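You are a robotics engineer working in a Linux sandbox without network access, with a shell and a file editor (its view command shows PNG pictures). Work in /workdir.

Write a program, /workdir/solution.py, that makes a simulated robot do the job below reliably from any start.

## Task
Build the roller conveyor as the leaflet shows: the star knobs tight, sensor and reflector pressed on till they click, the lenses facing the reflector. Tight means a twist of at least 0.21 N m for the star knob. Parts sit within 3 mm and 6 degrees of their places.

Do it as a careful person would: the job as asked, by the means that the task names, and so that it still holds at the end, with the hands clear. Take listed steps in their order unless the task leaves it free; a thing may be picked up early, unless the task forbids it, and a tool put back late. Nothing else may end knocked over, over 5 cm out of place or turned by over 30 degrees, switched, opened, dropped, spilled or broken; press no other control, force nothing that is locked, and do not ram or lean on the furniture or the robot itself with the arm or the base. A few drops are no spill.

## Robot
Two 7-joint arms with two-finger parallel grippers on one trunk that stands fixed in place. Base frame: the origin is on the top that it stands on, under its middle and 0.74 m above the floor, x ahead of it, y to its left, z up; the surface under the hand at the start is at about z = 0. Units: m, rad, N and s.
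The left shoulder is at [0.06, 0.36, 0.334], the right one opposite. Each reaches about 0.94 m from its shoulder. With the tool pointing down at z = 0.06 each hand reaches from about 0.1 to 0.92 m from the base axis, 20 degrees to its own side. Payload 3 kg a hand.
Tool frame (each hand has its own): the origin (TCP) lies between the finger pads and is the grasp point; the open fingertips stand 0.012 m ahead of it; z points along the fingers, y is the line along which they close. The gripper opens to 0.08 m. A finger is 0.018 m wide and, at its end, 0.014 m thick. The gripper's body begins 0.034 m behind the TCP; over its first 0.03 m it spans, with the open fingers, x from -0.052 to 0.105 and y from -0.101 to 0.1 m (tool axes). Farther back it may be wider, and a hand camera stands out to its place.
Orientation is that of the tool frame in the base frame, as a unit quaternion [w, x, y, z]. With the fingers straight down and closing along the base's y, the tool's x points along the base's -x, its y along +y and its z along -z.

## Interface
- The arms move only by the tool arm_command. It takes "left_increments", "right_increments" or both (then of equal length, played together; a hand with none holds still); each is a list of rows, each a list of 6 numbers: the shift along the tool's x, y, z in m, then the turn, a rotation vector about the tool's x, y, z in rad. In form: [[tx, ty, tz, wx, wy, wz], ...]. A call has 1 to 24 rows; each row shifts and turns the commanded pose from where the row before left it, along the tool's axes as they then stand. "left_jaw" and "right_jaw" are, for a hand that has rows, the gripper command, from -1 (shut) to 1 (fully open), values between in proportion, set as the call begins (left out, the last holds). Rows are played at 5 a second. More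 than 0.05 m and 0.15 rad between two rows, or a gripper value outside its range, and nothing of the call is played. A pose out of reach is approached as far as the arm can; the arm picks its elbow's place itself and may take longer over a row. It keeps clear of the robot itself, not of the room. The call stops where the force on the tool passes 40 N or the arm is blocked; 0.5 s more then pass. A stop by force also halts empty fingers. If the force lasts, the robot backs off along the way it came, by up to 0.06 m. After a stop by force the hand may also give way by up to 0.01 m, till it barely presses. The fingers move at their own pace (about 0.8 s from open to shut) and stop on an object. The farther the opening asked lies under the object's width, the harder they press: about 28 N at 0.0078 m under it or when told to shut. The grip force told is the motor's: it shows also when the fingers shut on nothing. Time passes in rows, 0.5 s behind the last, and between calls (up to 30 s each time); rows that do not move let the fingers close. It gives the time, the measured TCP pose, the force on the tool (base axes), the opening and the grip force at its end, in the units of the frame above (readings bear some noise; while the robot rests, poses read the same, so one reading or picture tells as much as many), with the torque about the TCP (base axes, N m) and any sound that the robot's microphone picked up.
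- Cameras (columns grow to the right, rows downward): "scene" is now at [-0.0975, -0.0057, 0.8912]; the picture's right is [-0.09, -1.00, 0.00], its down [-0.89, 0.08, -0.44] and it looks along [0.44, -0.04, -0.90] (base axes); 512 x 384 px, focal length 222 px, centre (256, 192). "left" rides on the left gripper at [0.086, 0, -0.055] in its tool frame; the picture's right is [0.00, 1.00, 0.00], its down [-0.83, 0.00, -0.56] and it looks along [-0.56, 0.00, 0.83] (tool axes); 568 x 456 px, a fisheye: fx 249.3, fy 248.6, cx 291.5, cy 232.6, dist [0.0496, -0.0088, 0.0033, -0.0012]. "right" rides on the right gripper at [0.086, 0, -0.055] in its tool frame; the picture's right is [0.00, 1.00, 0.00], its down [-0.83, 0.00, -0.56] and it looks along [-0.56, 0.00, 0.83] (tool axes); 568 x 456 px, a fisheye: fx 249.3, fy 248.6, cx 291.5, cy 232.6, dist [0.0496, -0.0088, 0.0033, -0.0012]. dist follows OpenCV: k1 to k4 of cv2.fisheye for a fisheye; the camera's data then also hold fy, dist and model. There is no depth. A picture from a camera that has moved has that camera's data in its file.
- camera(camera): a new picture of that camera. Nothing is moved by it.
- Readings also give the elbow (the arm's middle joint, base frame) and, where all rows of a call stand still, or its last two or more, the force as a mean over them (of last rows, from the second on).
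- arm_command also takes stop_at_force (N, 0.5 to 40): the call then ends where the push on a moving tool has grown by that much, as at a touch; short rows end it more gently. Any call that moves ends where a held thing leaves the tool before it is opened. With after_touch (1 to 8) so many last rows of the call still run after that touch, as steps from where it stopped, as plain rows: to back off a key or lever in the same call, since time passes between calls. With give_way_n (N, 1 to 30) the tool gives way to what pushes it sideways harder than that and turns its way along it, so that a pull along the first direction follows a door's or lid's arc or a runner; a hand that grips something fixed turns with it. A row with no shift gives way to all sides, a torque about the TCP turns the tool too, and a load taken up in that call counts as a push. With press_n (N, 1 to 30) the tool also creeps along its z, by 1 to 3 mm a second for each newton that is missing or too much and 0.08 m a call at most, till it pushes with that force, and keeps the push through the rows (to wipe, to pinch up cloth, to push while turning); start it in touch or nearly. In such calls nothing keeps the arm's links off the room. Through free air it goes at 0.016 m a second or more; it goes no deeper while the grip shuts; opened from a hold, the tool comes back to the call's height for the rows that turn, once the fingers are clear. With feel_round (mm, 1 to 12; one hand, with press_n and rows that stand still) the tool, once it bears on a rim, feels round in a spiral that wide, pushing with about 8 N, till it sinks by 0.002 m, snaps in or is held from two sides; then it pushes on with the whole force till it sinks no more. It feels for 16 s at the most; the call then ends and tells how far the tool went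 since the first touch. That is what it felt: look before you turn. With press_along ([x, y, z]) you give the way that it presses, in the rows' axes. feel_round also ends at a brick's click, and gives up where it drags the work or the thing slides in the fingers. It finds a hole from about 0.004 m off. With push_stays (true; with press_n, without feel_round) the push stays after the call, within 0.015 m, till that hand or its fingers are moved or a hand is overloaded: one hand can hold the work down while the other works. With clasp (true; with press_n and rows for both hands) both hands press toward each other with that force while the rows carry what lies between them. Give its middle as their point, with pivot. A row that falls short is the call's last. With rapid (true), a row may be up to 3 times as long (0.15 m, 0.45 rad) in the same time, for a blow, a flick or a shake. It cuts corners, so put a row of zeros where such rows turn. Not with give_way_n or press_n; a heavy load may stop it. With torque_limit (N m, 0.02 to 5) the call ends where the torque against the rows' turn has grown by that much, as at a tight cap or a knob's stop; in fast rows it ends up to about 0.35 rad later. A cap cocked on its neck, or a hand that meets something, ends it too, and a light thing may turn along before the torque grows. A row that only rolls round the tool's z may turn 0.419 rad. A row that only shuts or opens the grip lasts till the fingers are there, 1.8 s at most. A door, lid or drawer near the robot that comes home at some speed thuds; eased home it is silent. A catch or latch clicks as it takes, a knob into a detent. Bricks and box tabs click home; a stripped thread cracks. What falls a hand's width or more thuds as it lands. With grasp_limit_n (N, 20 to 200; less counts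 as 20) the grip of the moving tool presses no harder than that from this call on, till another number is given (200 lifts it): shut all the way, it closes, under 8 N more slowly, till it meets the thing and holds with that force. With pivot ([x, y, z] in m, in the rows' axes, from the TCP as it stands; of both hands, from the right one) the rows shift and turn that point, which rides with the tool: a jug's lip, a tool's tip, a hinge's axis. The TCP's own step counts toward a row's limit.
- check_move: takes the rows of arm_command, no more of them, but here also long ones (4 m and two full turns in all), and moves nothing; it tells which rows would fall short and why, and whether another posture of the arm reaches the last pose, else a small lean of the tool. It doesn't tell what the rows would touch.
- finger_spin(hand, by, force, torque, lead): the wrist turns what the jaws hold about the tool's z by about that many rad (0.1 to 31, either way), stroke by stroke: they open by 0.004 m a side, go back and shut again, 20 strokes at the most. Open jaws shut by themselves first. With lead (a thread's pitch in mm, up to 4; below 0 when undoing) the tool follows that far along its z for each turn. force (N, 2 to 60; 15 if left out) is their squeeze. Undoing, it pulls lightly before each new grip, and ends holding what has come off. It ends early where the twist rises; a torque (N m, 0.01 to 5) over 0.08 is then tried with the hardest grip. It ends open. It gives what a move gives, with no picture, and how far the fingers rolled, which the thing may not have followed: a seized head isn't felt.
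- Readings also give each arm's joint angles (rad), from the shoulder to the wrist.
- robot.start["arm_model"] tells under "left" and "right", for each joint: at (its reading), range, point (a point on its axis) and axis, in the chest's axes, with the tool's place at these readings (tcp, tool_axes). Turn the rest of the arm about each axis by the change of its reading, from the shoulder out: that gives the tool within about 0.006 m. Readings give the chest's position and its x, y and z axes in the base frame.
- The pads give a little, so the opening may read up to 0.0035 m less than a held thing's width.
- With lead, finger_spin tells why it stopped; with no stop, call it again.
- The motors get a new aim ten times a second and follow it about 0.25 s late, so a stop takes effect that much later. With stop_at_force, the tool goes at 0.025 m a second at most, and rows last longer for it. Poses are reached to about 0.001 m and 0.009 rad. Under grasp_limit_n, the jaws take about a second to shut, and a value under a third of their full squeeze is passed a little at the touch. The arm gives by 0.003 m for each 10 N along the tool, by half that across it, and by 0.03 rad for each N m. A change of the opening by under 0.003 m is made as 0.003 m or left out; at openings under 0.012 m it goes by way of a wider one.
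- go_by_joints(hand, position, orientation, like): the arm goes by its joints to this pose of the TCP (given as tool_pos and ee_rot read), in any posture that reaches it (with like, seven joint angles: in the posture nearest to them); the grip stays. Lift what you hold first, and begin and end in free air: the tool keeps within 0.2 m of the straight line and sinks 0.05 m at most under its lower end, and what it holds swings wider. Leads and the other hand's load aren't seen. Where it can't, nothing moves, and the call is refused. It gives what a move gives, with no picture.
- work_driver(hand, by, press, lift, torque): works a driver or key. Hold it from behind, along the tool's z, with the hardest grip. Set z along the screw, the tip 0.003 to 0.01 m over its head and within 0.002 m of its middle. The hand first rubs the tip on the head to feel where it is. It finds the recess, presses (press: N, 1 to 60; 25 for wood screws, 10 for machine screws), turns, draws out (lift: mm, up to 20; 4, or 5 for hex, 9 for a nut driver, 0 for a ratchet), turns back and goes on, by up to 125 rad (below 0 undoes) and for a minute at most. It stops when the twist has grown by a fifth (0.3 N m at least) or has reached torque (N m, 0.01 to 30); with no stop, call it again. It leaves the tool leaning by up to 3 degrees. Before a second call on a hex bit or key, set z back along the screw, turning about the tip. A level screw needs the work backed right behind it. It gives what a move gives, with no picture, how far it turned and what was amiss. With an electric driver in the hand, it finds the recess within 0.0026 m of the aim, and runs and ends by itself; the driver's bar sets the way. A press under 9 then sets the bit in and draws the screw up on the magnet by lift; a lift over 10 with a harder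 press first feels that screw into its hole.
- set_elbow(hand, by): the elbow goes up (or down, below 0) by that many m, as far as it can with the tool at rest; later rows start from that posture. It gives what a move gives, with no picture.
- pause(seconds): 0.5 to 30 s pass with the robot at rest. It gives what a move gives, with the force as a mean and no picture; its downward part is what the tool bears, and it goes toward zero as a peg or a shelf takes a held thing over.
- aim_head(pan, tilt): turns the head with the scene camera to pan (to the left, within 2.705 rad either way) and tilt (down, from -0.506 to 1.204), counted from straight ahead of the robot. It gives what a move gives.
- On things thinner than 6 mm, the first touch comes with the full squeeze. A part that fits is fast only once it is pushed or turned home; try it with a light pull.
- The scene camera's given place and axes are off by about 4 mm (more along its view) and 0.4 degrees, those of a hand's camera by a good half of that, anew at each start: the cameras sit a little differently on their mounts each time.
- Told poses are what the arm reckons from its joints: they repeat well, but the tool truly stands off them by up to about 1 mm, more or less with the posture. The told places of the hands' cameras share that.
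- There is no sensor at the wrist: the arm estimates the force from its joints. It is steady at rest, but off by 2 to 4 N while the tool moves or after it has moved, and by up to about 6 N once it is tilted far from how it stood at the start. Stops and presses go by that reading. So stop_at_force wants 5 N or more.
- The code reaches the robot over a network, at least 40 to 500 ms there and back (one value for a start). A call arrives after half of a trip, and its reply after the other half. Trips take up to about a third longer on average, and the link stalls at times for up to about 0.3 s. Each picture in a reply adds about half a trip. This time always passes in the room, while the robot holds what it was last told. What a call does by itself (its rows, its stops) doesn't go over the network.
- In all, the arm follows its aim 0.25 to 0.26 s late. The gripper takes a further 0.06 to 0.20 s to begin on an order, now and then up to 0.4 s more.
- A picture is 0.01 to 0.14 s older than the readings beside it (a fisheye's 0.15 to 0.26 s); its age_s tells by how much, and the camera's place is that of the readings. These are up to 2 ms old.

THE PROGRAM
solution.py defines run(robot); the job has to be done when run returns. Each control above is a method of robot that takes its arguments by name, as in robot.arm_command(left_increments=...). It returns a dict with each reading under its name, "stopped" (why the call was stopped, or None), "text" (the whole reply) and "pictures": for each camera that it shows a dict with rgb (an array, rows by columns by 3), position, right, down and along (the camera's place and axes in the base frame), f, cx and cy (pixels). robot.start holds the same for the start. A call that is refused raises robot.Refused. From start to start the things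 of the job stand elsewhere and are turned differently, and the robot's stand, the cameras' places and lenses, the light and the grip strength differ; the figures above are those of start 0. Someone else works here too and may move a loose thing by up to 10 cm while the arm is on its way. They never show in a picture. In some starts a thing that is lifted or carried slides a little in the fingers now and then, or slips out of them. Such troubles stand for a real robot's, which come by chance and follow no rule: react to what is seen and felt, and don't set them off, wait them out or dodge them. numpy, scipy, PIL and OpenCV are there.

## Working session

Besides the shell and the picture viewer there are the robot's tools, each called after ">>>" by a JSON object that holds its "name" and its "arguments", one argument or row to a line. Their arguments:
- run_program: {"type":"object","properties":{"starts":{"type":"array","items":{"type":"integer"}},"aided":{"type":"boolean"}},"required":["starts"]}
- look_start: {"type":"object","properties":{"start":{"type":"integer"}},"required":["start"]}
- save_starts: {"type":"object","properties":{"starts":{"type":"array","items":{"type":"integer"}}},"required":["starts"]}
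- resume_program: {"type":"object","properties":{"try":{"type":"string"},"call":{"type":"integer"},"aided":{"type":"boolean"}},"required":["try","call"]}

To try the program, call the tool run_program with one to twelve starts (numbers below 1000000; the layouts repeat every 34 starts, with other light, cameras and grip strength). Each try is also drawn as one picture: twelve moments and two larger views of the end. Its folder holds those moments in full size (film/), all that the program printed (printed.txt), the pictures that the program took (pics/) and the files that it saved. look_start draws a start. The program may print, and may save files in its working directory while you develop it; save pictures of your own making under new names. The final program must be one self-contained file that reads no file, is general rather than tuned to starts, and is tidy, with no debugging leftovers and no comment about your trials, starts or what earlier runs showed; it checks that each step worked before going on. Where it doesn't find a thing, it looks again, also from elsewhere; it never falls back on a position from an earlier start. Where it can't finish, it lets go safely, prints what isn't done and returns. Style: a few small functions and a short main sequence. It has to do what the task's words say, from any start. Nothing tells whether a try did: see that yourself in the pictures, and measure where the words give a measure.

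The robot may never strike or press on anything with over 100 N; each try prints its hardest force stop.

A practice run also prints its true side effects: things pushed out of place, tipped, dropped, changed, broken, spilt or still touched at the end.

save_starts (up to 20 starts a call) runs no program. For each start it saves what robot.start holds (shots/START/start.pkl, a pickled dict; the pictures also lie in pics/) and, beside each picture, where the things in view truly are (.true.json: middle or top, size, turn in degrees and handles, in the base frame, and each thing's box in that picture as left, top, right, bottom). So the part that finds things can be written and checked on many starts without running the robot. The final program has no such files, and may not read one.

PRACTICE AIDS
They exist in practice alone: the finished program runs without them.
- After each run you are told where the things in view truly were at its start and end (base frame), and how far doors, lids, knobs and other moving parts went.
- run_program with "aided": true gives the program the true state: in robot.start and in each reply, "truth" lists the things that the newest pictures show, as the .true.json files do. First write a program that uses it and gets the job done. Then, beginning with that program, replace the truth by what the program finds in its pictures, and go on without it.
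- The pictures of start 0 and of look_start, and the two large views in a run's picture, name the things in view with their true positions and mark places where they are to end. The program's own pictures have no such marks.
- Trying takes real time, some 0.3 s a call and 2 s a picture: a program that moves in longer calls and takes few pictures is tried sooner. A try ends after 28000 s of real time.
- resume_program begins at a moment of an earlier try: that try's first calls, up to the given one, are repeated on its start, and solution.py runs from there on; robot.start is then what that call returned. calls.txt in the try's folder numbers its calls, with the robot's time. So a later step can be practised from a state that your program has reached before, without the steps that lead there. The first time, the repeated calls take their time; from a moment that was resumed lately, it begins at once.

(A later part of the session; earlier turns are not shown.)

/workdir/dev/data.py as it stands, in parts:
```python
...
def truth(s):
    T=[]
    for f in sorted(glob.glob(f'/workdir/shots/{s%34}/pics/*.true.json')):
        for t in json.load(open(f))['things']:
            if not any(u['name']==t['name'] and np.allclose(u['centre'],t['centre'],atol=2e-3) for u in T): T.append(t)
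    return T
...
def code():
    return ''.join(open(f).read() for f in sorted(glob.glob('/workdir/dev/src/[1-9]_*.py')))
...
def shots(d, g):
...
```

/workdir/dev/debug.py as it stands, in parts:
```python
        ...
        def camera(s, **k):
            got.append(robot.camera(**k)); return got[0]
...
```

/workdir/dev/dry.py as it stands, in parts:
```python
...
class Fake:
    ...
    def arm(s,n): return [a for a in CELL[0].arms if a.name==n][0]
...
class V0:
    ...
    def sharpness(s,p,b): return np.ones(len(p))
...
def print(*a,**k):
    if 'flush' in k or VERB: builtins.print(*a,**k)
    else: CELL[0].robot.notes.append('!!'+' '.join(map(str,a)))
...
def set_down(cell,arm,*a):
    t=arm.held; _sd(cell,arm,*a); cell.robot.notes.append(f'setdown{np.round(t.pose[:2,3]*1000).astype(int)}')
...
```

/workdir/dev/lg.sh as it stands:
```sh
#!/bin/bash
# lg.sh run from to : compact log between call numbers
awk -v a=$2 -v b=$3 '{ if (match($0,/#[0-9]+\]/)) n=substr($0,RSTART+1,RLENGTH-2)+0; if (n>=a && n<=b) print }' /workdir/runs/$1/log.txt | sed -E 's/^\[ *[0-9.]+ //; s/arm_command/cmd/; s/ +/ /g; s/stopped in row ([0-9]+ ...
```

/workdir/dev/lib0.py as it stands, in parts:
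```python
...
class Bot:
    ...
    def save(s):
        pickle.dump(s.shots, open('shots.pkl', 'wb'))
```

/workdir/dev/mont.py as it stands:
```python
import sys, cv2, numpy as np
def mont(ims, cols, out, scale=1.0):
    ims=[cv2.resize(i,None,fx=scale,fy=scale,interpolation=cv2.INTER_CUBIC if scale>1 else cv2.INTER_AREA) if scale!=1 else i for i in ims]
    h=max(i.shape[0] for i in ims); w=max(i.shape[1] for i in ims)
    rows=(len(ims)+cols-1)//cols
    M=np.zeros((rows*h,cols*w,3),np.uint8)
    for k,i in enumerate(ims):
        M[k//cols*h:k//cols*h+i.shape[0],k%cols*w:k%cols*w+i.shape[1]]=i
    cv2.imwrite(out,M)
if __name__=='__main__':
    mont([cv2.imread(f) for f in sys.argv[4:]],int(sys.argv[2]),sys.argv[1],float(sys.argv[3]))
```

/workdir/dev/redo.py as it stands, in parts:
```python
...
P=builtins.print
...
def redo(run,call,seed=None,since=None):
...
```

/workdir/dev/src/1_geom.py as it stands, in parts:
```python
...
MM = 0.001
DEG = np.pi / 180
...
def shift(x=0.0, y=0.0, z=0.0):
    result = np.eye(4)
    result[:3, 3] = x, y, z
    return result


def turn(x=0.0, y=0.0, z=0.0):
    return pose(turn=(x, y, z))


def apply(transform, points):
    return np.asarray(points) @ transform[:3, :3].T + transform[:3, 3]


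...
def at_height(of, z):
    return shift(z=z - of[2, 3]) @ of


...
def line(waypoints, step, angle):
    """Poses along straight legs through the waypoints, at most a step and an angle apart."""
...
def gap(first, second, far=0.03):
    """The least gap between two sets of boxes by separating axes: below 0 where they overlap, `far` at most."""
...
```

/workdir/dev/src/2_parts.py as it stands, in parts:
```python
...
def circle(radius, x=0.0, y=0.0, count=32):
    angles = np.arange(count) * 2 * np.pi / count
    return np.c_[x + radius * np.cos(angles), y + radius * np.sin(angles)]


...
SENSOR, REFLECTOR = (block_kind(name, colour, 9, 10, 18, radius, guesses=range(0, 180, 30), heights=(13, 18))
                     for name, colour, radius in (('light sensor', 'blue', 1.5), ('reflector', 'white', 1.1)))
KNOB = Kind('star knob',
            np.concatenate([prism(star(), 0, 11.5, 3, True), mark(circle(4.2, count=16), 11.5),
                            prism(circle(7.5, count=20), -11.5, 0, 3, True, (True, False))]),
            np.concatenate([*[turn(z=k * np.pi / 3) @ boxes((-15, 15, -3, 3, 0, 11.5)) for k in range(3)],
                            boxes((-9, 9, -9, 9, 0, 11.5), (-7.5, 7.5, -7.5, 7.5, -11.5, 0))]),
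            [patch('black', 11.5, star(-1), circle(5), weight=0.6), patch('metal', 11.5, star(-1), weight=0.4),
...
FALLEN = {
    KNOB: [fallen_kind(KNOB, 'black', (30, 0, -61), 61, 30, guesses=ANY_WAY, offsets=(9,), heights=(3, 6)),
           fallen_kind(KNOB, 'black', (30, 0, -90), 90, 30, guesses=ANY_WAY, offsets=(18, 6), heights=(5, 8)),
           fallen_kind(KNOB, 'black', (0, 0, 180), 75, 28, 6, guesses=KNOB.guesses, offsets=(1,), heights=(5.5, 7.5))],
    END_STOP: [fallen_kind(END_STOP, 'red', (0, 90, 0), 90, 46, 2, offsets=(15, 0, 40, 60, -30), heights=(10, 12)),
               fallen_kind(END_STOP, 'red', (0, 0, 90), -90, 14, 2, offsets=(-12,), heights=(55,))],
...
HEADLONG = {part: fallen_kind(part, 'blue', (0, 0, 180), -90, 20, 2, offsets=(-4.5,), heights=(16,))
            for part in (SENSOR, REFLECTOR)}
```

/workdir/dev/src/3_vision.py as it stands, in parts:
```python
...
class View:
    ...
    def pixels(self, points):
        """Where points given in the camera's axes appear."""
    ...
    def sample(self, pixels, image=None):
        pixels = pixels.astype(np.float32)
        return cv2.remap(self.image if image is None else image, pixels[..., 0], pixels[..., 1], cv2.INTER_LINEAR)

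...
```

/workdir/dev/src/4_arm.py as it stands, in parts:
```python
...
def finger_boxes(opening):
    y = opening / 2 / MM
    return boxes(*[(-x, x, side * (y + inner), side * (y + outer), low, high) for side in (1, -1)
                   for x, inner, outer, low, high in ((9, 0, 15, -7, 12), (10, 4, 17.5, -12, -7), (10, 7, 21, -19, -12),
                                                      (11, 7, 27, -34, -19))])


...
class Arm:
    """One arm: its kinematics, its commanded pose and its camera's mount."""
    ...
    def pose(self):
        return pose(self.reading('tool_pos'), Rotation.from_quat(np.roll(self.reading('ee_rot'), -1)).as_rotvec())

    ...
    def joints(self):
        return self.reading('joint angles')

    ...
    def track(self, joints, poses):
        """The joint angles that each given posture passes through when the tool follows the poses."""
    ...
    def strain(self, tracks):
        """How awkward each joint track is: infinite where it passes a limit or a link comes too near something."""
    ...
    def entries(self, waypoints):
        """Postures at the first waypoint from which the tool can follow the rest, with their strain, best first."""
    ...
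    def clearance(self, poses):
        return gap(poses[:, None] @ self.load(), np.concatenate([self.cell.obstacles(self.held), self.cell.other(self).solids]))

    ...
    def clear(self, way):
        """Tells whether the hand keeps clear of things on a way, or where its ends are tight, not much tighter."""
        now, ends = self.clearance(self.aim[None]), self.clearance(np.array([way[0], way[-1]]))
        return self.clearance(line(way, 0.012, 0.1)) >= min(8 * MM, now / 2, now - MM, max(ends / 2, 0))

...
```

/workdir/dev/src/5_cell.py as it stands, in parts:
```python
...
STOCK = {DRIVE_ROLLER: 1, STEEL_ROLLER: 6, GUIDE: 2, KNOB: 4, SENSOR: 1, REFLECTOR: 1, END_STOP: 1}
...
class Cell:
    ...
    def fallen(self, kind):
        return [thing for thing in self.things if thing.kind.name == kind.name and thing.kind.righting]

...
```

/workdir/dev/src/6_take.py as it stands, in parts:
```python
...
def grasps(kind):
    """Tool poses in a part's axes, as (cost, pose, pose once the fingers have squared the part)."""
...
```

```bash
cd /workdir && cat dev/crop.py | head -30; cat > /tmp/t2.py <<'E'
import sys; sys.path.insert(0,'/workdir/dev')
from data import *; exec(code())
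from PIL import Image
tiles=[]
for run,ns,name in (('032_start21',[110,111,112,113,114],'light sensor'),('032_start36',[54],'reflector'),('032_start25',[54,60],'reflector')):
    V,st=shots('runs/'+run,globals())
    for n in ns:
        v=V[n]; t=[u for u in v.truth if u['name']==name][0]
        p=v.pixels(apply(inv(v.camera),np.array(t['centre'])[None]))[0].astype(int)
        im=np.pad(v.lens['rgb'],((60,60),(60,60),(0,0)))[p[1]:p[1]+120,p[0]:p[0]+120]
        tiles.append(cv2.resize(im,None,fx=2.5,fy=2.5,interpolation=cv2.INTER_CUBIC))
Image.fromarray(np.vstack([np.hstack(tiles[:4]),np.hstack(tiles[4:])])).save('v/a.png')
E
python3 /tmp/t2.py
```

```text
"""crop.py out cols x0 x1 y0 y1 scale dir looks... : montage of crops of numbered looks"""
import sys,glob,os,cv2,numpy as np
sys.path.insert(0,'/workdir/dev')
from mont import mont
cols=int(sys.argv[1]); x0,x1,y0,y1=map(int,sys.argv[2].split(',')); sc=float(sys.argv[3]); ims=[]
for a in sys.argv[4:]:
    if not a.lstrip('-').isdigit():
        files=sorted((f for f in glob.glob(a+'/pics/*.png') if not os.path.basename(f).startswith('000')),key=lambda f:int(os.path.basename(f).split('_')[0])); continue
    im=cv2.imread(files[int(a)])[y0:y1,x0:x1]
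    im=cv2.resize((255*(im/255.)**0.7).astype(np.uint8),None,fx=sc,fy=sc,interpolation=cv2.INTER_CUBIC if sc>1 else cv2.INTER_AREA)
    cv2.putText(im,a,(3,14),0,.5,(255,0,255),1); ims.append(im)
mont(ims,cols,'/workdir/v/a.png')
```

View /workdir/v/a.png

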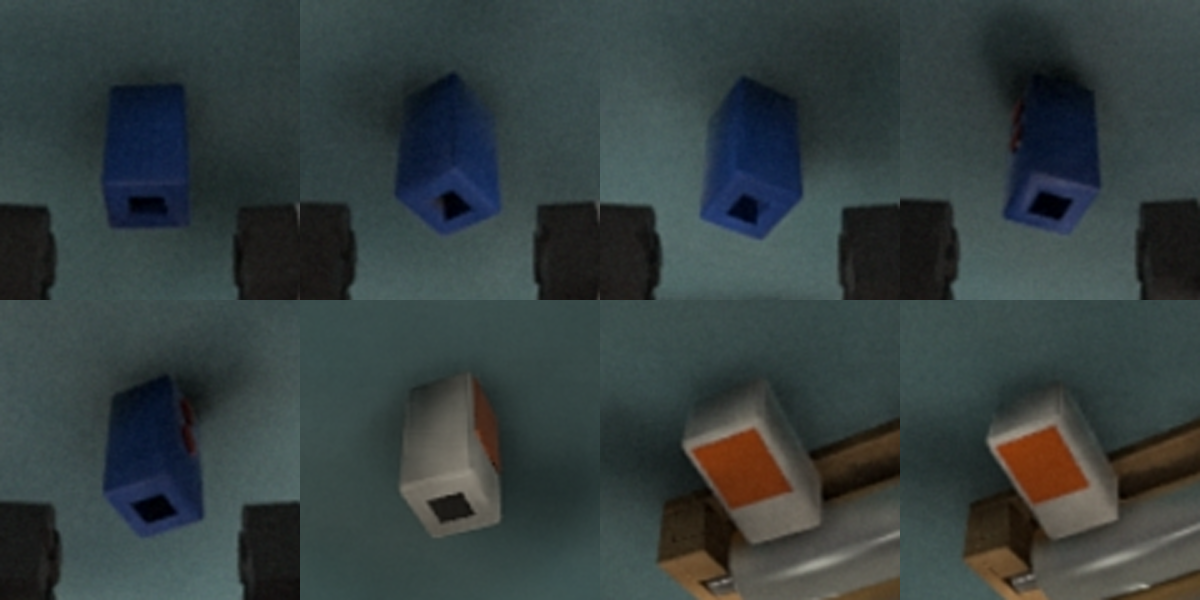

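```bash
cd /workdir && cat > /tmp/t3.py <<'E'
import sys; sys.path.insert(0,'/workdir/dev')
from data import *; exec(code())
from PIL import Image
import glob
tiles=[]
for run in sorted(glob.glob('runs/032_*')):
    V,st=shots(run,globals())
    for v in V:
        for name,start,place,share,bl,spread in st[v.n]['fits'] if isinstance(st,list) else []:
            pass
print(type(st), st if not isinstance(st,(list,dict)) else len(st)); print([a for a in vars(V[0]) if a not in('image',)])
print(V[60].truth[0])
E
python3 /tmp/t3.py; cat dev/data.py | head -50
```

```text
<class 'dict'> 2
['lens', 'camera', 'hand', 'fits', 'tool', 'truth']
{'name': 'drive roller', 'centre': [0.514, 0.389, 0.02], 'size': [0.148, 0.025, 0.025], 'yaw': -105.0, 'tilt': 0, 'foot_top_z': [0.007, 0.032]}
import pickle, glob, json, numpy as np
def survey(s):
    return pickle.load(open(glob.glob(f'/workdir/runs/00[67]_start{s}/log.pkl')[0],'rb'))
def truth(s):
    T=[]
    for f in sorted(glob.glob(f'/workdir/shots/{s%34}/pics/*.true.json')):
        for t in json.load(open(f))['things']:
            if not any(u['name']==t['name'] and np.allclose(u['centre'],t['centre'],atol=2e-3) for u in T): T.append(t)
    return T
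STARTS=[0,3,6,7,9,21,25,27]
def code():
    return ''.join(open(f).read() for f in sorted(glob.glob('/workdir/dev/src/[1-9]_*.py')))
def overlay(view, items, scale=2, crop=None):
    import cv2
    im=cv2.resize(np.ascontiguousarray(view.lens['rgb'][:,:,::-1]),None,fx=scale,fy=scale,interpolation=cv2.INTER_CUBIC)
    im=(255*(im/255.)**0.7).astype(np.uint8)
    for edges,world,blockers in items:
        pl=np.linalg.inv(view.camera)@world
        e=view.visible(edges,pl,blockers)
        for p in view.pixels(e[:,0]@pl[:3,:3].T+pl[:3,3]):
            q=((p+0.5)*scale-0.5).round().astype(int); im[q[1],q[0]]=(255,0,255)
            if scale>2: im[q[1]:q[1]+2,q[0]:q[0]+2]=(255,0,255)
    if crop is not None:
        c=view.pixels((np.linalg.inv(view.camera)@np.r_[crop[0],1])[:3]); r=crop[1]*scale
        im=cv2.getRectSubPix(im,(2*r,2*r),tuple(float(x) for x in np.round((c+0.5)*scale)+0.5))
    return im
def shots(d, g):
    import cv2, os
    S=pickle.load(open(d+'/shots.pkl','rb')); st=pickle.load(open(d+'/state.pkl','rb')); V=[]
    files=sorted((f for f in glob.glob(d+'/pics/*.png') if not os.path.basename(f).startswith('000')),key=lambda f:int(os.path.basename(f).split('_')[0]))[-len(S):]
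    for s,f in zip(S,files):
        p=s['pic']
        if 'rgb' in p: p['rgb']=cv2.imdecode(p['rgb'],1)
        else: p['rgb']=cv2.imread(f)[:,:,::-1].copy()
        v=g['View'](p,(s['tool'] if st['mounts'][0][0,3]>.05 else g['told_camera'](p))@st['mounts'][s['name']=='right'],s['tool']@np.concatenate([g['finger_boxes'](s['width']),g['HAND']]))
        v.fits=s['fits']; v.tool=s['tool']; v.truth=s.get('truth'); V.append(v)
    return V,st
```

```bash
cd /workdir && dev/lg.sh 032_start8 290 380 150 | grep -v "cmd\|go_by" | head -40; echo; dev/lg.sh 032_start21 235 262 170 | grep -v "cmd\|go_by" | head -30; echo;  dev/lg.sh 032_start34 195 218 170 | head -40
```

```text
#295] look right 63
#295] fit star knob [63] [-0.52 -0.62 -0.04][ 0. -0.13 -0.1 ] 0.56 ERR [ 0.2 -0.2 -0.5] yaw 0.1 tilt 0.1/180
#297] look right 64
#297] fit star knob [64] [ 0.17 0.02 -0.26][-0.14 -0.13 0.2 ] 0.53 ERR [ 0.4 -0.1 -0.8] yaw 0.3 tilt 0.2/180
#297] fit star knob [63, 64] [ 0.16 -0.03 -0.29][-0.14 -0.29 -0.11] 0.55 ERR [ 0.6 -0.2 -0.8] yaw 0.2 tilt 0.3/180
#301] look right 65
#301] fit star knob [65] [ 1.9 -0.46 -0.02][ 0. -0. -0.] 0.55 ERR [ 2.8 -0.8 -0.7] yaw 0.1 tilt 0.5/180
#301] fit star knob [65] [ 2.1 -0.47 -0.12][ 0.32 0.15 -0. ] 0.58 ERR [ 3. -0.8 -0.8] yaw 0.1 tilt 0.3/180
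#310] look right 66
#313] look right 67
#316] look right 68
#316] find star knob [66, 67, 68] []
#316] PRINT the fallen star knob is no longer where it was
#321] look right 69
#324] look right 70
#330] look left 71
#333] look left 72
#336] look left 73
#336] find leaflet [73] [[582.4 46.2 5.96][-0.05 -0.11 0.1 ]]
#336] find rack [69, 70, 71, 72] [[535.92 383.46 10.56][ 0.15 -0.24 75.13]]
#336] find rack [69, 70, 71, 72] [[ 521.98 -281.39 10.48][-0.63 0.17 60.07]]
#336] find drive roller [69, 70, 71, 72] [[514.32 391.28 20.19][ 0.41 -0.46 75.56]]
#336] find steel roller [69, 70, 71, 72] [[601. 362.97 20.3 ][-0.18 0.27 74.88], [555.95 374.39 21.27][-0.1 0.11 75.12], [ 482.39 -258.14 19.95][-0.01
#336] find side guide [69, 70, 71, 72] [[189.73 94.91 6.33][ 0.84 1.17 102.73], [259.99 46.57 7.48][ 1.04 1.1 89.93]]
#336] find star knob [69, 70, 71, 72] [[345.85 339.08 10.56][ 0.07 -0.08 67.29], [ 378.17 -481.88 11.63][-0.08 0.06 -5.54], [ 306.22 -153.23 11.14][-0
#336] find light sensor [69, 70, 71, 72] [90[ 378.78 -390. 8.21][ -0.18 0.06 -22.59]]
#336] find reflector [69, 70, 71, 72] [[287.12 432.6 16.89][-0.06 0.17 26.93]]
#336] find end stop [69, 70, 71, 72] [[412.28 424.18 23.81][-1.29 -0.72 87.46]]
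#336] STEP up star knob
#341] look right 74
#344] look right 75
#347] look right 76
#347] find star knob [74, 75, 76] []
#347] PRINT the fallen star knob is no longer where it was
#352] look right 77
#355] look right 78
#360] look left 79
#363] look left 80
#366] look left 81
#366] find leaflet [81] [[581.53 46.83 6.03][-0.01 0.08 0.07]]

#239] look right 50
#239] find star knob [48, 49, 50] [[ 378.27 -479.19 11.62][ 0.04 -0.18 12.02]]
#239] PRINT examined star knob 0 (array([ 378., -480., 12.]), 0)
#239] PRINT UP star knob (array([ 378., -480., 12.]), 0)
#239] STEP up star knob
#248] look left 51
#254] look left 52
#257] look left 53
#257] find star knob [51, 52, 53] [75[398.91 308.77 11.91][-0.04 -0.18 46.7 ]]
#257] PRINT examined star knob 75 (array([399., 309., 12.]), 180)
#261] look left 54
#261] fit star knob [54] [ 0.51 0.21 -0.19][ 0.02 -0.12 -0.08] 0.29 ERR [ 0.3 0.1 -0.7] yaw -0.4 tilt 0.1/180
#261] PRINT the star knob is no longer where it was

#196] cmd left 2  [ 347.9 -156.7 199.7] F [-0.3 1.9 -1.5] T 0.04 w 0.042 
#197] go_by_joints left 0  [ 347.8 -157.4 280. ] F [-2. 2. -2.] T -0.1 w 0.042 {like: array([ 0.97, 0.05, 0.08, 2.31, -0.63, 0.35, 1.11]), off: 0.15}
#198] check [ 299.5 -392.89 82.72][ 36.76 146.59 -15.91] row 1, 2, 3, 4 (row 1: the arm would meet the other arm; short by 0.092 m and 0.0 rad; no clear posture reaches t
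#200] cmd left 2  [ 347.8 -157.6 279.8] F [-1.9 2.1 -2. ] T -0.09 w 0.042 
#201] go_by_joints left 0  [ 347.6 -157.3 199.6] F [-1.7 3.1 -0.4] T 0.16 w 0.042 {like: array([ 1.29, 0.22, -0.28, 2.31, -0.83, 0.18, 1.33]), off: 0.02}
#202] check [ 299.5 -392.89 82.72][ 36.76 146.59 -15.91] row 1, 2, 3, 4 (row 1: the arm would meet the other arm; short by 0.077 m and 0.0 rad; no clear posture reaches t
#203] check [ 299.5 -392.89 82.72][ 36.76 146.59 -15.91] row 1, 2, 3, 4 (row 1: the arm would meet the other arm; short by 0.077 m and 0.0 rad; no clear posture reaches t
#206] cmd left 7  [379.3 0. 359.7] F [-1.6 1.6 -0.8] T 0.09 w 0.042 
#207] go_by_joints left 0  [359.7 719.8 380.1] F [ 1. 1.6 -0.1] T 0.16 w 0.042 {like: array([-0.42, -0.3 , -0.41, 2.24, -0.13, 1.18, -0.07]), off: 0.0}
#209] cmd left 2  [360. 719.6 380. ] F [ 1.1 1.6 -0.1] T 0.16 w 0.042 
#210] cmd right 1 {right_jaw: 0.04999999999999982} [ 359.8 -720.1 380.1] F [ 1.7 -0.7 1.6] T 0.1 w 0.0425 
#212] cmd right 13  [ 298.8 -392. 83.1] F [ 1.8 -1.1 2.8] T 0.16 w 0.0425 
#213] look right 39
#213] fit star knob [39] [-0.24 0.43 -0.02][ 0.12 -0.28 0.72] 0.60 ERR [0.3 0. 0.5] yaw 0.9 tilt 0.3/90
#214] cmd right 2  [ 299.2 -393.6 52.7] F [ 2.5 -1.2 2.6] T 0.07 w 0.0425 
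#215] look right 40
#215] fit star knob [40] [ 0.72 -0.42 -0.33][ 0.08 -0.36 0.19] 0.53 ERR [ 1. -0.4 0.2] yaw 1.1 tilt 0.4/90
#215] fit star knob [39, 40] [-0.42 0.23 -0.3 ][ 0.16 -0.37 0.38] 0.54 ERR [ 0.5 -0.1 0.2] yaw 1.5 tilt 0.4/90
#216] cmd right 2 {saf: 12} [ 299.5 -393.7 21.5] F [ 1.2 -1.6 2.3] T 0.14 w 0.0425 
#217] cmd right 1 {right_jaw: -1.0} [ 299.6 -393.7 21.7] F [ 1.4 -1.5 2.7] T 0.14 w 0.0 
#217] PRINT the fingers missed the star knob
#218] cmd right 1 {right_jaw: -0.8} [ 299.4 -393.7 22.1] F [ 1.5 -2.3 2.1] T 0.06 w 0.0079 
```

```bash
cd /workdir && cat > /tmp/t4.py <<'E'
import sys; sys.path.insert(0,'/workdir/dev')
from data import *; exec(code())
from PIL import Image
tiles=[]
for run,ns,name,at in (('032_start8',[66,67,68,74],'star knob',(.509,-.468)),('032_start21',[51,54],'star knob',(.399,.309)),('032_start34',[39,40],'star knob',(.3,-.39))):
    V,st=shots('runs/'+run,globals())
    for n in ns:
        v=V[n]; t=min([u for u in v.truth if u['name']==name],key=lambda u:norm(np.array(u['centre'][:2])-at)); print(n,t)
        p=v.pixels(apply(inv(v.camera),np.array(t['centre'])[None]))[0].astype(int)
        im=np.pad(v.lens['rgb'],((80,80),(80,80),(0,0)))[p[1]:p[1]+160,p[0]:p[0]+160]
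        tiles.append((255*(cv2.resize(im,None,fx=2,fy=2,interpolation=cv2.INTER_CUBIC)/255.)**.6).astype(np.uint8))
Image.fromarray(np.vstack([np.hstack(tiles[:4]),np.hstack(tiles[4:])])).save('v/a.png')
E
python3 /tmp/t4.py; dev/lg.sh 032_start8 301 310 170
```

```text
66 {'name': 'star knob', 'centre': [0.509, -0.468, 0.013], 'size': [0.032, 0.028, 0.023], 'yaw': -14.0, 'tilt': 52, 'foot_top_z': [-0.009, 0.035]}
67 {'name': 'star knob', 'centre': [0.509, -0.468, 0.013], 'size': [0.032, 0.028, 0.023], 'yaw': -14.0, 'tilt': 52, 'foot_top_z': [-0.009, 0.035]}
68 {'name': 'star knob', 'centre': [0.509, -0.468, 0.013], 'size': [0.032, 0.028, 0.023], 'yaw': -14.0, 'tilt': 52, 'foot_top_z': [-0.009, 0.035]}
74 {'name': 'star knob', 'centre': [0.509, -0.468, 0.013], 'size': [0.032, 0.028, 0.023], 'yaw': -14.0, 'tilt': 52, 'foot_top_z': [-0.009, 0.035]}
51 {'name': 'star knob', 'centre': [0.399, 0.309, 0.012], 'size': [0.032, 0.028, 0.023], 'yaw': 167.0, 'tilt': 180, 'foot_top_z': [0.0, 0.023]}
54 {'name': 'star knob', 'centre': [0.399, 0.309, 0.012], 'size': [0.032, 0.028, 0.023], 'yaw': 167.0, 'tilt': 180, 'foot_top_z': [0.0, 0.023]}
39 {'name': 'star knob', 'centre': [0.315, -0.401, 0.014], 'size': [0.032, 0.028, 0.023], 'yaw': 63.0, 'tilt': 90, 'foot_top_z': [-0.007, 0.035]}
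40 {'name': 'star knob', 'centre': [0.315, -0.401, 0.014], 'size': [0.032, 0.028, 0.023], 'yaw': 63.0, 'tilt': 90, 'foot_top_z': [-0.007, 0.035]}
#301] look right 65
#301] fit star knob [65] [ 1.9 -0.46 -0.02][ 0. -0. -0.] 0.55 ERR [ 2.8 -0.8 -0.7] yaw 0.1 tilt 0.5/180
#301] fit star knob [65] [ 2.1 -0.47 -0.12][ 0.32 0.15 -0. ] 0.58 ERR [ 3. -0.8 -0.8] yaw 0.1 tilt 0.3/180
#303] cmd right 21  [ 502.8 -473.5 62.6] F [-1.8 -0.6 -0.3] T 0.08 w 0.0273 
#304] cmd right 1  [ 503.1 -473.5 42.5] F [-2.3 -1.3 0.3] T -0.03 w 0.0273 
#305] cmd right 11 {saf: 6} [ 502.9 -473.8 21.1] F [-1. -1.6 1.8] T -0.05 w 0.0273 
#306] cmd right 1 {right_jaw: 0.0} [ 502.9 -473.8 20.9] F [-0.9 -0.7 0.8] T -0.02 w 0.0402 
#307] cmd right 3  [ 502.6 -473.7 71. ] F [-0.6 -0.7 0.8] T -0.34 w 0.0402 
#309] cmd right 14  [ 575. -483.5 72.1] F [-1.2 -1. 1.2] T 0.04 w 0.0402 
#310] look right 66
```

View /workdir/v/a.png

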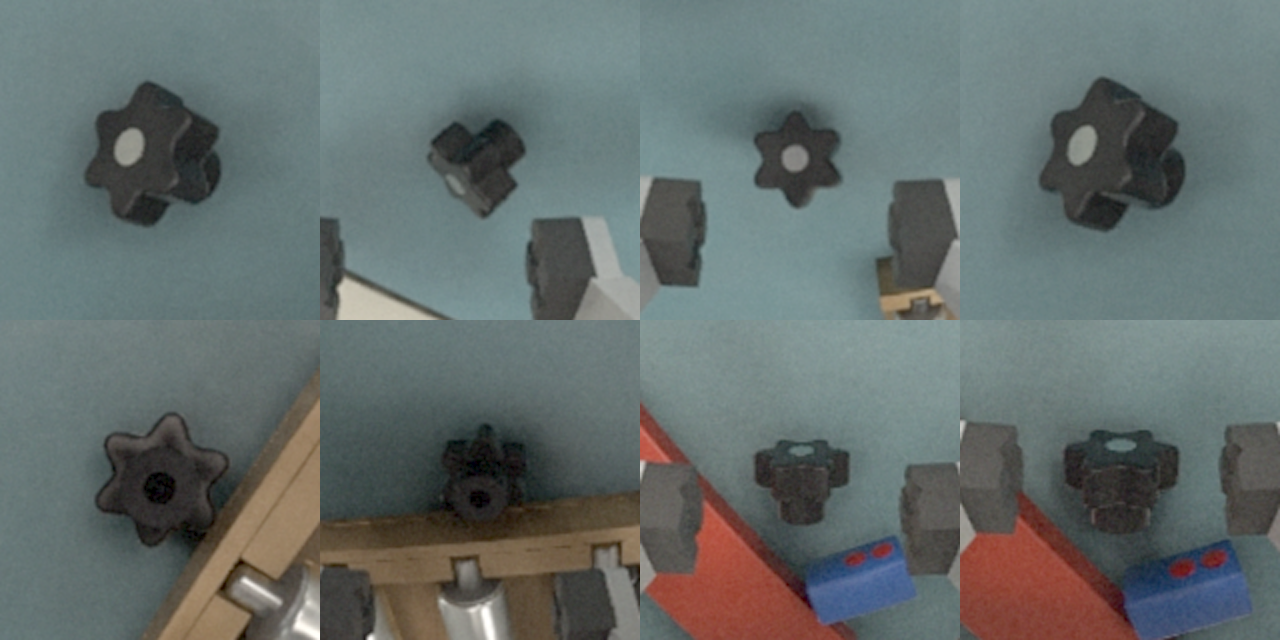

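```bash
cd /workdir && dev/lg.sh 032_start34 296 320 150 | grep -v "go_by" | tail -12; dev/lg.sh 032_start34 520 582 150 | grep -v "go_by" | tail -32;  cat > /tmp/t1.py <<'E'
exec(open('/workdir/dev/redo.py').read())
for kind in [*STOCK,*sum(FALLEN.values(),[]),*HEADLONG.values()]:
    G=grasps(kind); 
    for back in (3,):
        bad=[(c,g) for c,g,s in G if gap(s@shift(z=-back*MM)@finger_boxes(kind.width-3*MM),kind.solids)>=0]
        P(kind.name,kind.righting,len(G),len(bad),min([round(c,2) for c,g in bad],default=None), sorted({(round(g[2,3]*1e3),round(np.degrees(np.arccos(-g[2,2])))) for c,g in bad})[:8])
E
OMP_NUM_THREADS=1 python3 /tmp/t1.py 2>&1 | tail -70
```

```text
#308] cmd right 5  [ 603.5 -497.3 199.5] F [ 1.7 -0.7 2.1] T -0.03 w 0.0418 
#311] cmd right 5  [ 398.1 -418.4 71.8] F [ 1.4 -1.2 2.3] T 0.22 w 0.0418 
#312] look right 61
#314] cmd right 10  [ 288.6 -376.5 42.2] F [ 2.7 -1.1 2.4] T 0.25 w 0.0418 
#315] look right 62
#317] cmd right 8  [ 335.2 -511.4 71.5] F [ 1.1 -0.7 0.9] T 0.3 w 0.0418 
#318] look right 63
#318] find star knob [61, 62, 63] [61[ 327.08 -409.28 15.94][ -0. 0.32 -78.95]]
#318] PRINT examined star knob 61 (array([ 327., -410., 12.]), 60)
#318] PRINT no hand gets at the star knob
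#319] cmd right 1 {right_jaw: 0.24499999999999988} [ 335. -511.2 71.4] F [ 1. -1.2 1.2] T 0.22 w 0.0499 
#320] cmd right 2  [ 335. -510.9 150.4] F [ 1.6 -1.6 0.6] T -0.09 w 0.0499 
#541] look right 107
#541] fit light sensor [107] [ 0.15 0.2 -0.01][ 0.08 -0.33 -2.16] 0.62 ERR [ 0.3 -0.4 -0. ] yaw -1.2 tilt 0.3/0
#541] fit light sensor [106, 107] [-0.09 0.09 0.03][0.27 0.05 0.89] 0.68 ERR [ 0.2 -0.3 0. ] yaw -0.3 tilt 0.4/0
#541] PRINT UP light sensor (array([ 410., -510., 18.]), 0)
#541] STEP up end stop
#543] cmd right 12  [ 400. -458. 61.5] F [ 0.7 -1.5 2.2] T 0.37 w 0.03 
#544] look right 108
#546] cmd right 5  [ 399.8 -458.3 199.8] F [ 1.4 -1.5 1.2] T 0.12 w 0.03 
#549] cmd right 8  [ 296.5 -336.4 32.7] F [ 2.1 -1.4 1.7] T 0.0 w 0.03 
#550] look right 109
#552] cmd right 8  [ 346.9 -135. 200.1] F [ 1.6 -2.5 2. ] T -0.11 w 0.03 
#562] cmd right 5  [ 378.6 -448. 61.5] F [ 1.4 -1.9 2.3] T 0.12 w 0.03 
#563] look right 110
#563] find end stop [108, 109, 110] [90[ 324.01 -453.4 7.48][-0.19 -0.15 12.19]]
#563] PRINT examined end stop 90 (array([ 325., -454., 7.]), 90)
#564] cmd right 1 {right_jaw: 0.44999999999999996} [ 378.5 -448. 61.5] F [ 1.4 -1.8 2.2] T 0.11 w 0.0581 
#566] cmd right 9  [ 380. -179. 200.6] F [ 1.4 -2.3 -0.1] T 0.11 w 0.0581 
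#569] cmd right 9  [ 382.5 -441.1 79.8] F [ 1.8 -1.5 1.7] T 0.01 w 0.0581 
#570] look right 111
#570] fit end stop [111] [ 0.67 -0.46 0.63][ 0.08 -0.12 -0.23] 0.91 ERR [-0.2 0.3 0.6] yaw -0.0 tilt 0.1/90
#571] cmd right 3  [ 383. -441.1 38.7] F [ 1. -2.4 2.5] T 0.28 w 0.0581 
#572] look right 112
#572] fit end stop [112] [-0.51 -0.04 0.18][ 0.02 -0.03 0.11] 0.87 ERR [-0.7 0.3 0.2] yaw 0.1 tilt 0.0/90
#572] fit end stop [111, 112] [0.22 0.03 0.35][ 0.09 -0.05 -0.07] 0.88 ERR [-0.5 0.3 0.3] yaw 0.0 tilt 0.1/90
#573] cmd right 2 {saf: 12} [ 383.4 -441.6 19.3] F [ 1.7 -2.5 2. ] T 0.12 w 0.0581 
#574] cmd right 1 {right_jaw: -1.0} [ 383.4 -441.7 19.4] F [ 1.7 -2.6 2.2] T 0.14 w 0.0456 
#575] cmd right 4  [ 382.6 -441.2 69. ] F [ 1.3 -2.6 0.3] T -0.13 w 0.0456 
#576] look right 113
#576] fit end stop [113] [-0.3 -0.21 0. ][-0. 0. -0.07] 0.82 ERR [-0.5 -0.8 -0.1] yaw -5.1 tilt 0.1/90
#576] fit end stop [113] [-0.98 -0.31 -0.19][ 0.07 0.22 -0.18] 0.83 ERR [-1.2 -0.9 -0.3] yaw -5.2 tilt 0.2/90
#580] PRINT there is no free spot for the end stop
#581] cmd right 2 {saf: 12} [ 382.9 -441.8 109.9] F [ 1.5 -2.5 0.7] T -0.06 w 0.0456 
drive roller 0 722 0 None []
steel roller 0 722 0 None []
side guide 0 1866 0 None []
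star knob 0 9156 0 None []
light sensor 0 276 0 None []
reflector 0 276 0 None []
end stop 0 1866 0 None []
star knob 61 138 0 None []
star knob 90 276 10 0.95 [(8, 38), (8, 39), (8, 40), (11, 38), (11, 39), (11, 40)]
star knob 75 828 0 None []
end stop 90 1088 0 None []
end stop -90 118 0 None []
light sensor 90 276 0 None []
light sensor 90 276 0 None []
reflector 90 276 0 None []
reflector 90 276 0 None []
light sensor -90 138 0 None []
reflector -90 138 0 None []
```

```bash
cd /workdir && cat > /tmp/t1.py <<'E'
exec(open('/workdir/dev/redo.py').read())
c=redo('032_start34',576); arm=c.arms[1]
P(arm.held.kind.name, arm.joints, arm.aim[:3,2], arm.aim[:3,3], arm.clearance(arm.aim[None]))
_reach=Arm.reach
def r(self,path):
    e=self.entries(path)
    P('reach',path[0][:3,3],path[0][:3,2],path[0][:3,0],len(e),e and e[0])
    for h in (0,.14,.18,.24,.32):
        h=max(h,self.aim[2,3],path[0][2,3]); way=[at_height(self.aim,h),at_height(path[0],h)]
        lead=self.track(self.joints[None], line([self.aim,*way,path[0]],.025,.15))
        P('   ',h,self.clear([self.aim,*way,path[0]]),self.strain(lead),lead[0,-1])
    ok=_reach(self,path); P(ok); return ok
Arm.reach=r
try: set_down(c,arm)
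except Trouble as e: P(e)
c=redo('032_start34',318); t=c.fallen(KNOB)[0]; P(t.pose[:3,3],[(u.kind.name,u.kind.righting,gap(u.solids,t.solids,.2)) for u in c.things if u is not t and gap(u.solids,t.solids,.2)<.06])
E
OMP_NUM_THREADS=1 python3 /tmp/t1.py 2>&1 | tail -70
```

```text
end stop [ 1.65 -0.25 -2.02  2.78 -0.7   0.51 -3.05] [-0.17 -0.04 -0.99] [ 0.38 -0.44  0.07] 0.026682001604586086
reach [ 0.36 -0.51  0.17] [-0.96 -0.2  -0.17] [-0.17 -0.04  0.98] 55 (array([-0.04,  0.48, -0.14,  2.11, -0.38,  1.89, -0.26]), np.float64(0.5402212432443682))
    0.17397569240481955 True [inf] [ 1.81 -1.25 -1.86  1.98 -0.78  2.49 -5.72]
    0.17397569240481955 True [inf] [ 1.81 -1.25 -1.86  1.98 -0.78  2.49 -5.72]
    0.18 True [inf] [ 1.82 -1.2  -1.88  1.99 -0.77  2.45 -5.76]
    0.24 True [inf] [ 1.8  -1.27 -1.85  1.98 -0.78  2.5  -5.71]
    0.32 True [inf] [ 1.75 -1.58 -1.71  1.93 -0.79  2.7  -5.44]
False
reach [ 0.32 -0.52  0.17] [-0.2   0.96 -0.17] [-0.04  0.17  0.98] 40 (array([-1.03,  0.39,  0.14,  2.26,  0.45,  1.81,  0.26]), np.float64(0.4397124309707389))
    0.17397569240481955 True [inf] [ 0.86 -1.45 -1.84  2.28 -0.31  1.72 -5.03]
    0.17397569240481955 True [inf] [ 0.86 -1.45 -1.84  2.28 -0.31  1.72 -5.03]
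    0.18 True [inf] [ 0.87 -1.42 -1.85  2.29 -0.29  1.71 -5.05]
    0.24 True [inf] [ 0.85 -1.49 -1.83  2.28 -0.33  1.73 -5.  ]
    0.32 True [inf] [ 0.81 -1.67 -1.8   2.27 -0.43  1.79 -4.87]
False
reach [ 0.5  -0.5   0.17] [ 0.2  -0.96 -0.17] [ 0.04 -0.17  0.98] 38 (array([ 0.23,  0.25, -0.12,  2.54, -1.59,  1.35, -0.37]), np.float64(0.09380793750415956))
    0.17397569240481955 True [inf] [ 0.39  0.25 -0.28  2.54 -1.57  1.31 -0.37]
    0.17397569240481955 True [inf] [ 0.39  0.25 -0.28  2.54 -1.57  1.31 -0.37]
    0.18 True [inf] [ 0.31  0.25 -0.2   2.54 -1.58  1.33 -0.37]
    0.24 True [inf] [ 0.05  0.24  0.06  2.54 -1.61  1.39 -0.37]
    0.32 True [inf] [-0.05  0.25  0.16  2.54 -1.62  1.41 -0.37]
False
reach [ 0.47 -0.5   0.17] [ 0.2  -0.96 -0.17] [ 0.04 -0.17  0.98] 37 (array([ 0.32,  0.19, -0.2 ,  2.62, -1.58,  1.34, -0.33]), np.float64(0.034624957969491))
    0.17397569240481955 False [inf] [ 0.36  0.2  -0.24  2.62 -1.58  1.33 -0.33]
    0.17397569240481955 False [inf] [ 0.36  0.2  -0.24  2.62 -1.58  1.33 -0.33]
    0.18 True [inf] [ 0.28  0.19 -0.15  2.62 -1.59  1.35 -0.33]
    0.24 True [inf] [ 0.    0.19  0.12  2.62 -1.61  1.4  -0.33]
    0.32 True [inf] [-0.11  0.19  0.23  2.62 -1.62  1.42 -0.33]
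False
there is no free spot for the end stop
[ 0.32 -0.42  0.02] [('light sensor', 90, np.float64(0.013338868320349619)), ('end stop', 90, np.float64(5.477546700202729e-06))]
```

```bash
cd /workdir && cat > /tmp/t3.py <<'E'
import sys; sys.path.insert(0,'/workdir/dev')
from data import *; exec(code())
from PIL import Image
import glob
rows=[];tiles=[]
for run in sorted(glob.glob('runs/032_*'))+sorted(glob.glob('runs/029_*')):
    V,st=shots(run,globals())
    for n,v in enumerate(V):
        for name,start,place,share,bl,spread in v.fits[:1]:
            if name in (SENSOR.name,REFLECTOR.name) and spread[0]==3 and place[2,3]<.03 and share>.4:
                lying=place[2,3]<.014
                body=place@turn(y=-90*DEG*lying); eye=apply(inv(body),v.camera[:3,3]); end=np.sign(eye[2])
                c=(abs(eye[2])-.018)/norm(eye)
                pts=apply(body,np.c_[np.vstack([circle(1.5,count=8),circle(7,count=8)]),np.full(16,end*18)]*MM)
                if c>.25 and v.sharpness(pts,bl).all():
                    b=v.sample(v.pixels(apply(inv(v.camera),pts))[None])[0].sum(1)
                    t=[u for u in v.truth if u['name']==name]
                    r=np.median(b[:8])/np.median(b[8:])
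                    rows.append((name[:5],'lying' if lying else t and t[0]['tilt'],round(float(r),2),round(c,2)))
                    if lying:
                        p=v.pixels(apply(inv(v.camera),pts[:1]))[0].astype(int)
                        im=np.pad(v.lens['rgb'],((50,50),(50,50),(0,0)))[p[1]:p[1]+100,p[0]:p[0]+100]
                        im=(255*(cv2.resize(im,None,fx=1.5,fy=1.5,interpolation=cv2.INTER_CUBIC)/255.)**.6).astype(np.uint8)
                        cv2.putText(im,f'{r:.2f} {c:.2f}',(3,14),0,.5,(255,0,255),1); tiles.append(im)
from collections import defaultdict
D=defaultdict(list)
for a,b,r,c in rows: D[a,str(b)].append(r)
for k,v in D.items(): print(k,len(v),sorted(v) if len(v)<45 else (sorted(v)[:8],sorted(v)[-3:]))
tiles=tiles[:40]; tiles+=[tiles[0]*0]*(-len(tiles)%8)
Image.fromarray(np.vstack([np.hstack(tiles[i:i+8]) for i in range(0,len(tiles),8)])).save('v/a.png')
E
python3 /tmp/t3.py
```

```text
('light', '0') 52 ([0.85, 0.86, 0.89, 0.89, 0.89, 0.9, 0.91, 0.92], [1.1, 1.1, 1.25])
('refle', '0') 27 [0.91, 0.94, 0.94, 0.98, 0.99, 1.0, 1.0, 1.01, 1.01, 1.01, 1.01, 1.01, 1.01, 1.01, 1.01, 1.01, 1.02, 1.02, 1.03, 1.05, 1.05, 1.05, 1.05, 1.06, 1.08, 1.08, 1.08]
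('light', 'lying') 28 [0.21, 0.33, 0.45, 0.54, 0.54, 0.54, 0.66, 0.77, 0.83, 0.85, 0.86, 0.87, 0.88, 0.92, 0.92, 0.94, 0.94, 0.95, 0.96, 0.97, 0.97, 0.98, 0.98, 0.98, 0.99, 1.02, 1.07, 1.16]
('refle', 'lying') 80 ([0.54, 0.88, 0.91, 0.93, 0.93, 0.93, 0.94, 0.95], [1.11, 1.11, 1.21])
('light', '180') 17 [0.03, 0.05, 0.06, 0.06, 0.07, 0.07, 0.13, 0.15, 0.15, 0.19, 0.21, 0.22, 0.22, 0.23, 0.24, 0.31, 0.32]
('light', '[]') 7 [0.08, 0.17, 0.17, 0.17, 0.44, 0.48, 0.61]
('refle', '180') 3 [0.25, 0.26, 0.28]
```

View /workdir/v/a.png

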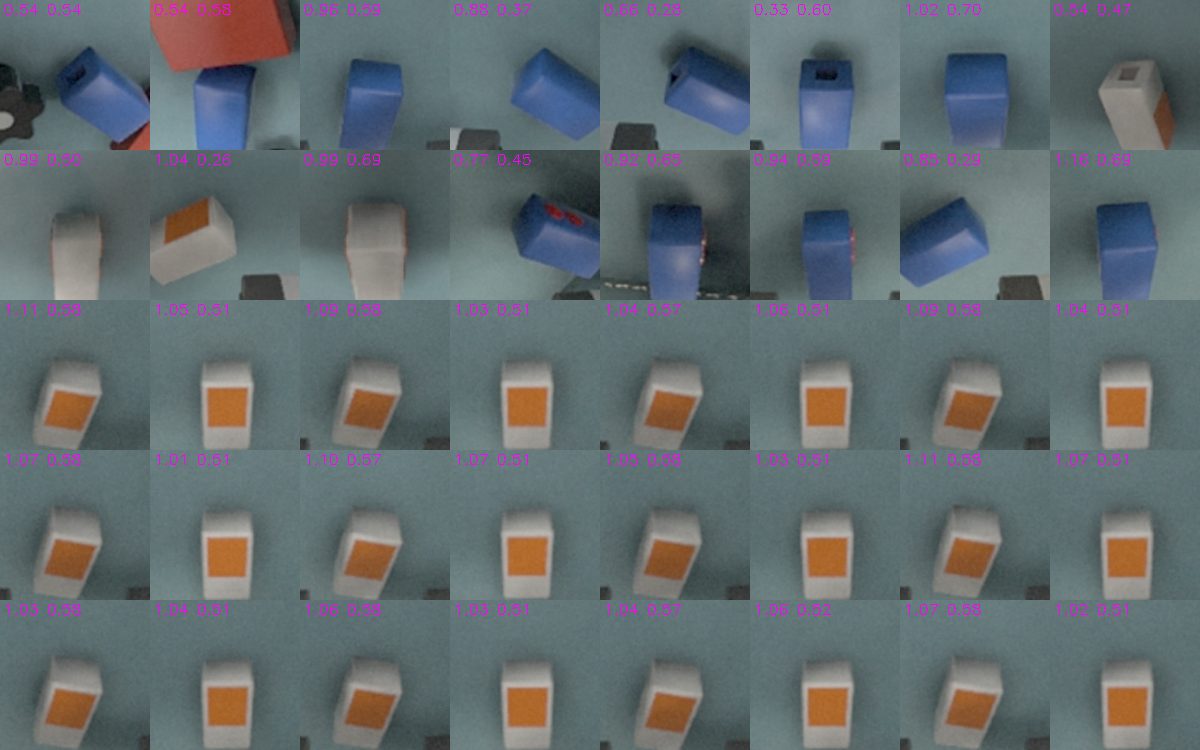

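```bash
cd /workdir && cp -r dev/src dev/src_bak9 && awk '/^def possible_fronts/,/^def inspect/' dev/src_bak8/6_take.py; grep -n "possible_fronts" dev/src_bak8/*.py dev/dry.py; cat dev/sub.py; cat > /tmp/t3b.py <<'E'
exec(open('/tmp/t3.py').read().replace("rows.append((name[:5]","(not t and not lying) and print(run,n,r,place[:3,3]); rows.append((name[:5]").split('from collections')[0].replace("+sorted(glob.glob('runs/029_*'))",""))
E
python3 /tmp/t3b.py
```

```text
def possible_fronts(cell, thing, view):
    """The quarter turns that may bring a part's x to its front, where the lenses are. The reflector has two fronts."""
    count = 4 if thing.kind is SENSOR else 2
    fronts, lenses = set(range(count)), np.mgrid[10:11, -2:3:2, 1:13:1.5].reshape(3, -1).T * MM
    for k in range(4):
        face = thing.pose @ turn(z=k * np.pi / 2)
        eye, points = apply(inv(face), view.camera[:3, 3]), apply(face, lenses)
        if eye[0] > 0.25 * norm(eye) and view.sharpness(points, cell.solids(thing)).all():
            fronts = fronts & {k % count} if view.colour('lens', points[None]).mean() > 0.3 else fronts - {k % count}
    return fronts


def find_front(cell, thing):
    """Looks at a sensor or reflector from round about and turns its pose so that x points out of its front."""
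    views, fronts = [], {0, 1, 2, 3}
    for view in filter(None, (look_at(cell, thing.pose[:3, 3], np.pi + aside) for aside in (0, 1, -1, 2, -2, 3))):
        views.append(view)
        confirm(cell, thing, [view], 3)
        fronts &= possible_fronts(cell, thing, view)
        if len(fronts) < 2:
            break
    if len(fronts) not in (1, 2):
        raise Trouble(f'the front of the {thing.kind.name} is not to be seen')
    faces = [thing.pose @ turn(z=k * np.pi / 2) for k in fronts]
    thing.pose = fit(views, thing.kind, faces, (1, 1, 0.5, 0.5, 0.5, 2), cell.solids(thing))[0]
    if thing.kind is REFLECTOR and (inv(cell.frame.pose) @ thing.pose)[0, 0] < 0:
        thing.pose = thing.pose @ turn(z=np.pi)


def inspect(arm, view):
dev/src_bak8/6_take.py:154:def possible_fronts(cell, thing, view):
dev/src_bak8/6_take.py:172:        fronts &= possible_fronts(cell, thing, view)
dev/src_bak8/7_fit.py:49:    if 0 not in possible_fronts(cell, arm.held, arm.look()):
def sub(path, old, new, count=1):
    path=path if '/' in path else __import__('glob').glob(f'/workdir/dev/src/{path}_*.py')[0]
    s=open(path).read(); assert old in s, (path, old); open(path,'w').write(s.replace(old,new,count))
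def between(path, start, end, new):
    path=path if '/' in path else __import__('glob').glob(f'/workdir/dev/src/{path}_*.py')[0]
    s=open(path).read(); a=s.index(start); b=s.index(end,a+1) if end else len(s); open(path,'w').write(s[:a]+new+s[b:])
runs/032_start21 103 0.16708568 [0.61901452 0.33012307 0.01768087]
runs/032_start21 104 0.079577476 [0.61924959 0.33010082 0.01862578]
runs/032_start8 106 0.61367136 [ 0.40870722 -0.39066397  0.01739192]
runs/032_start8 107 0.1672201 [ 0.40896068 -0.39121925  0.0176735 ]
runs/032_start8 108 0.4806042 [ 0.40932527 -0.39044645  0.01751122]
runs/032_start8 109 0.16935174 [ 0.40924869 -0.38987559  0.01718212]
runs/032_start8 110 0.44133285 [ 0.4088684  -0.38936643  0.01814916]
```

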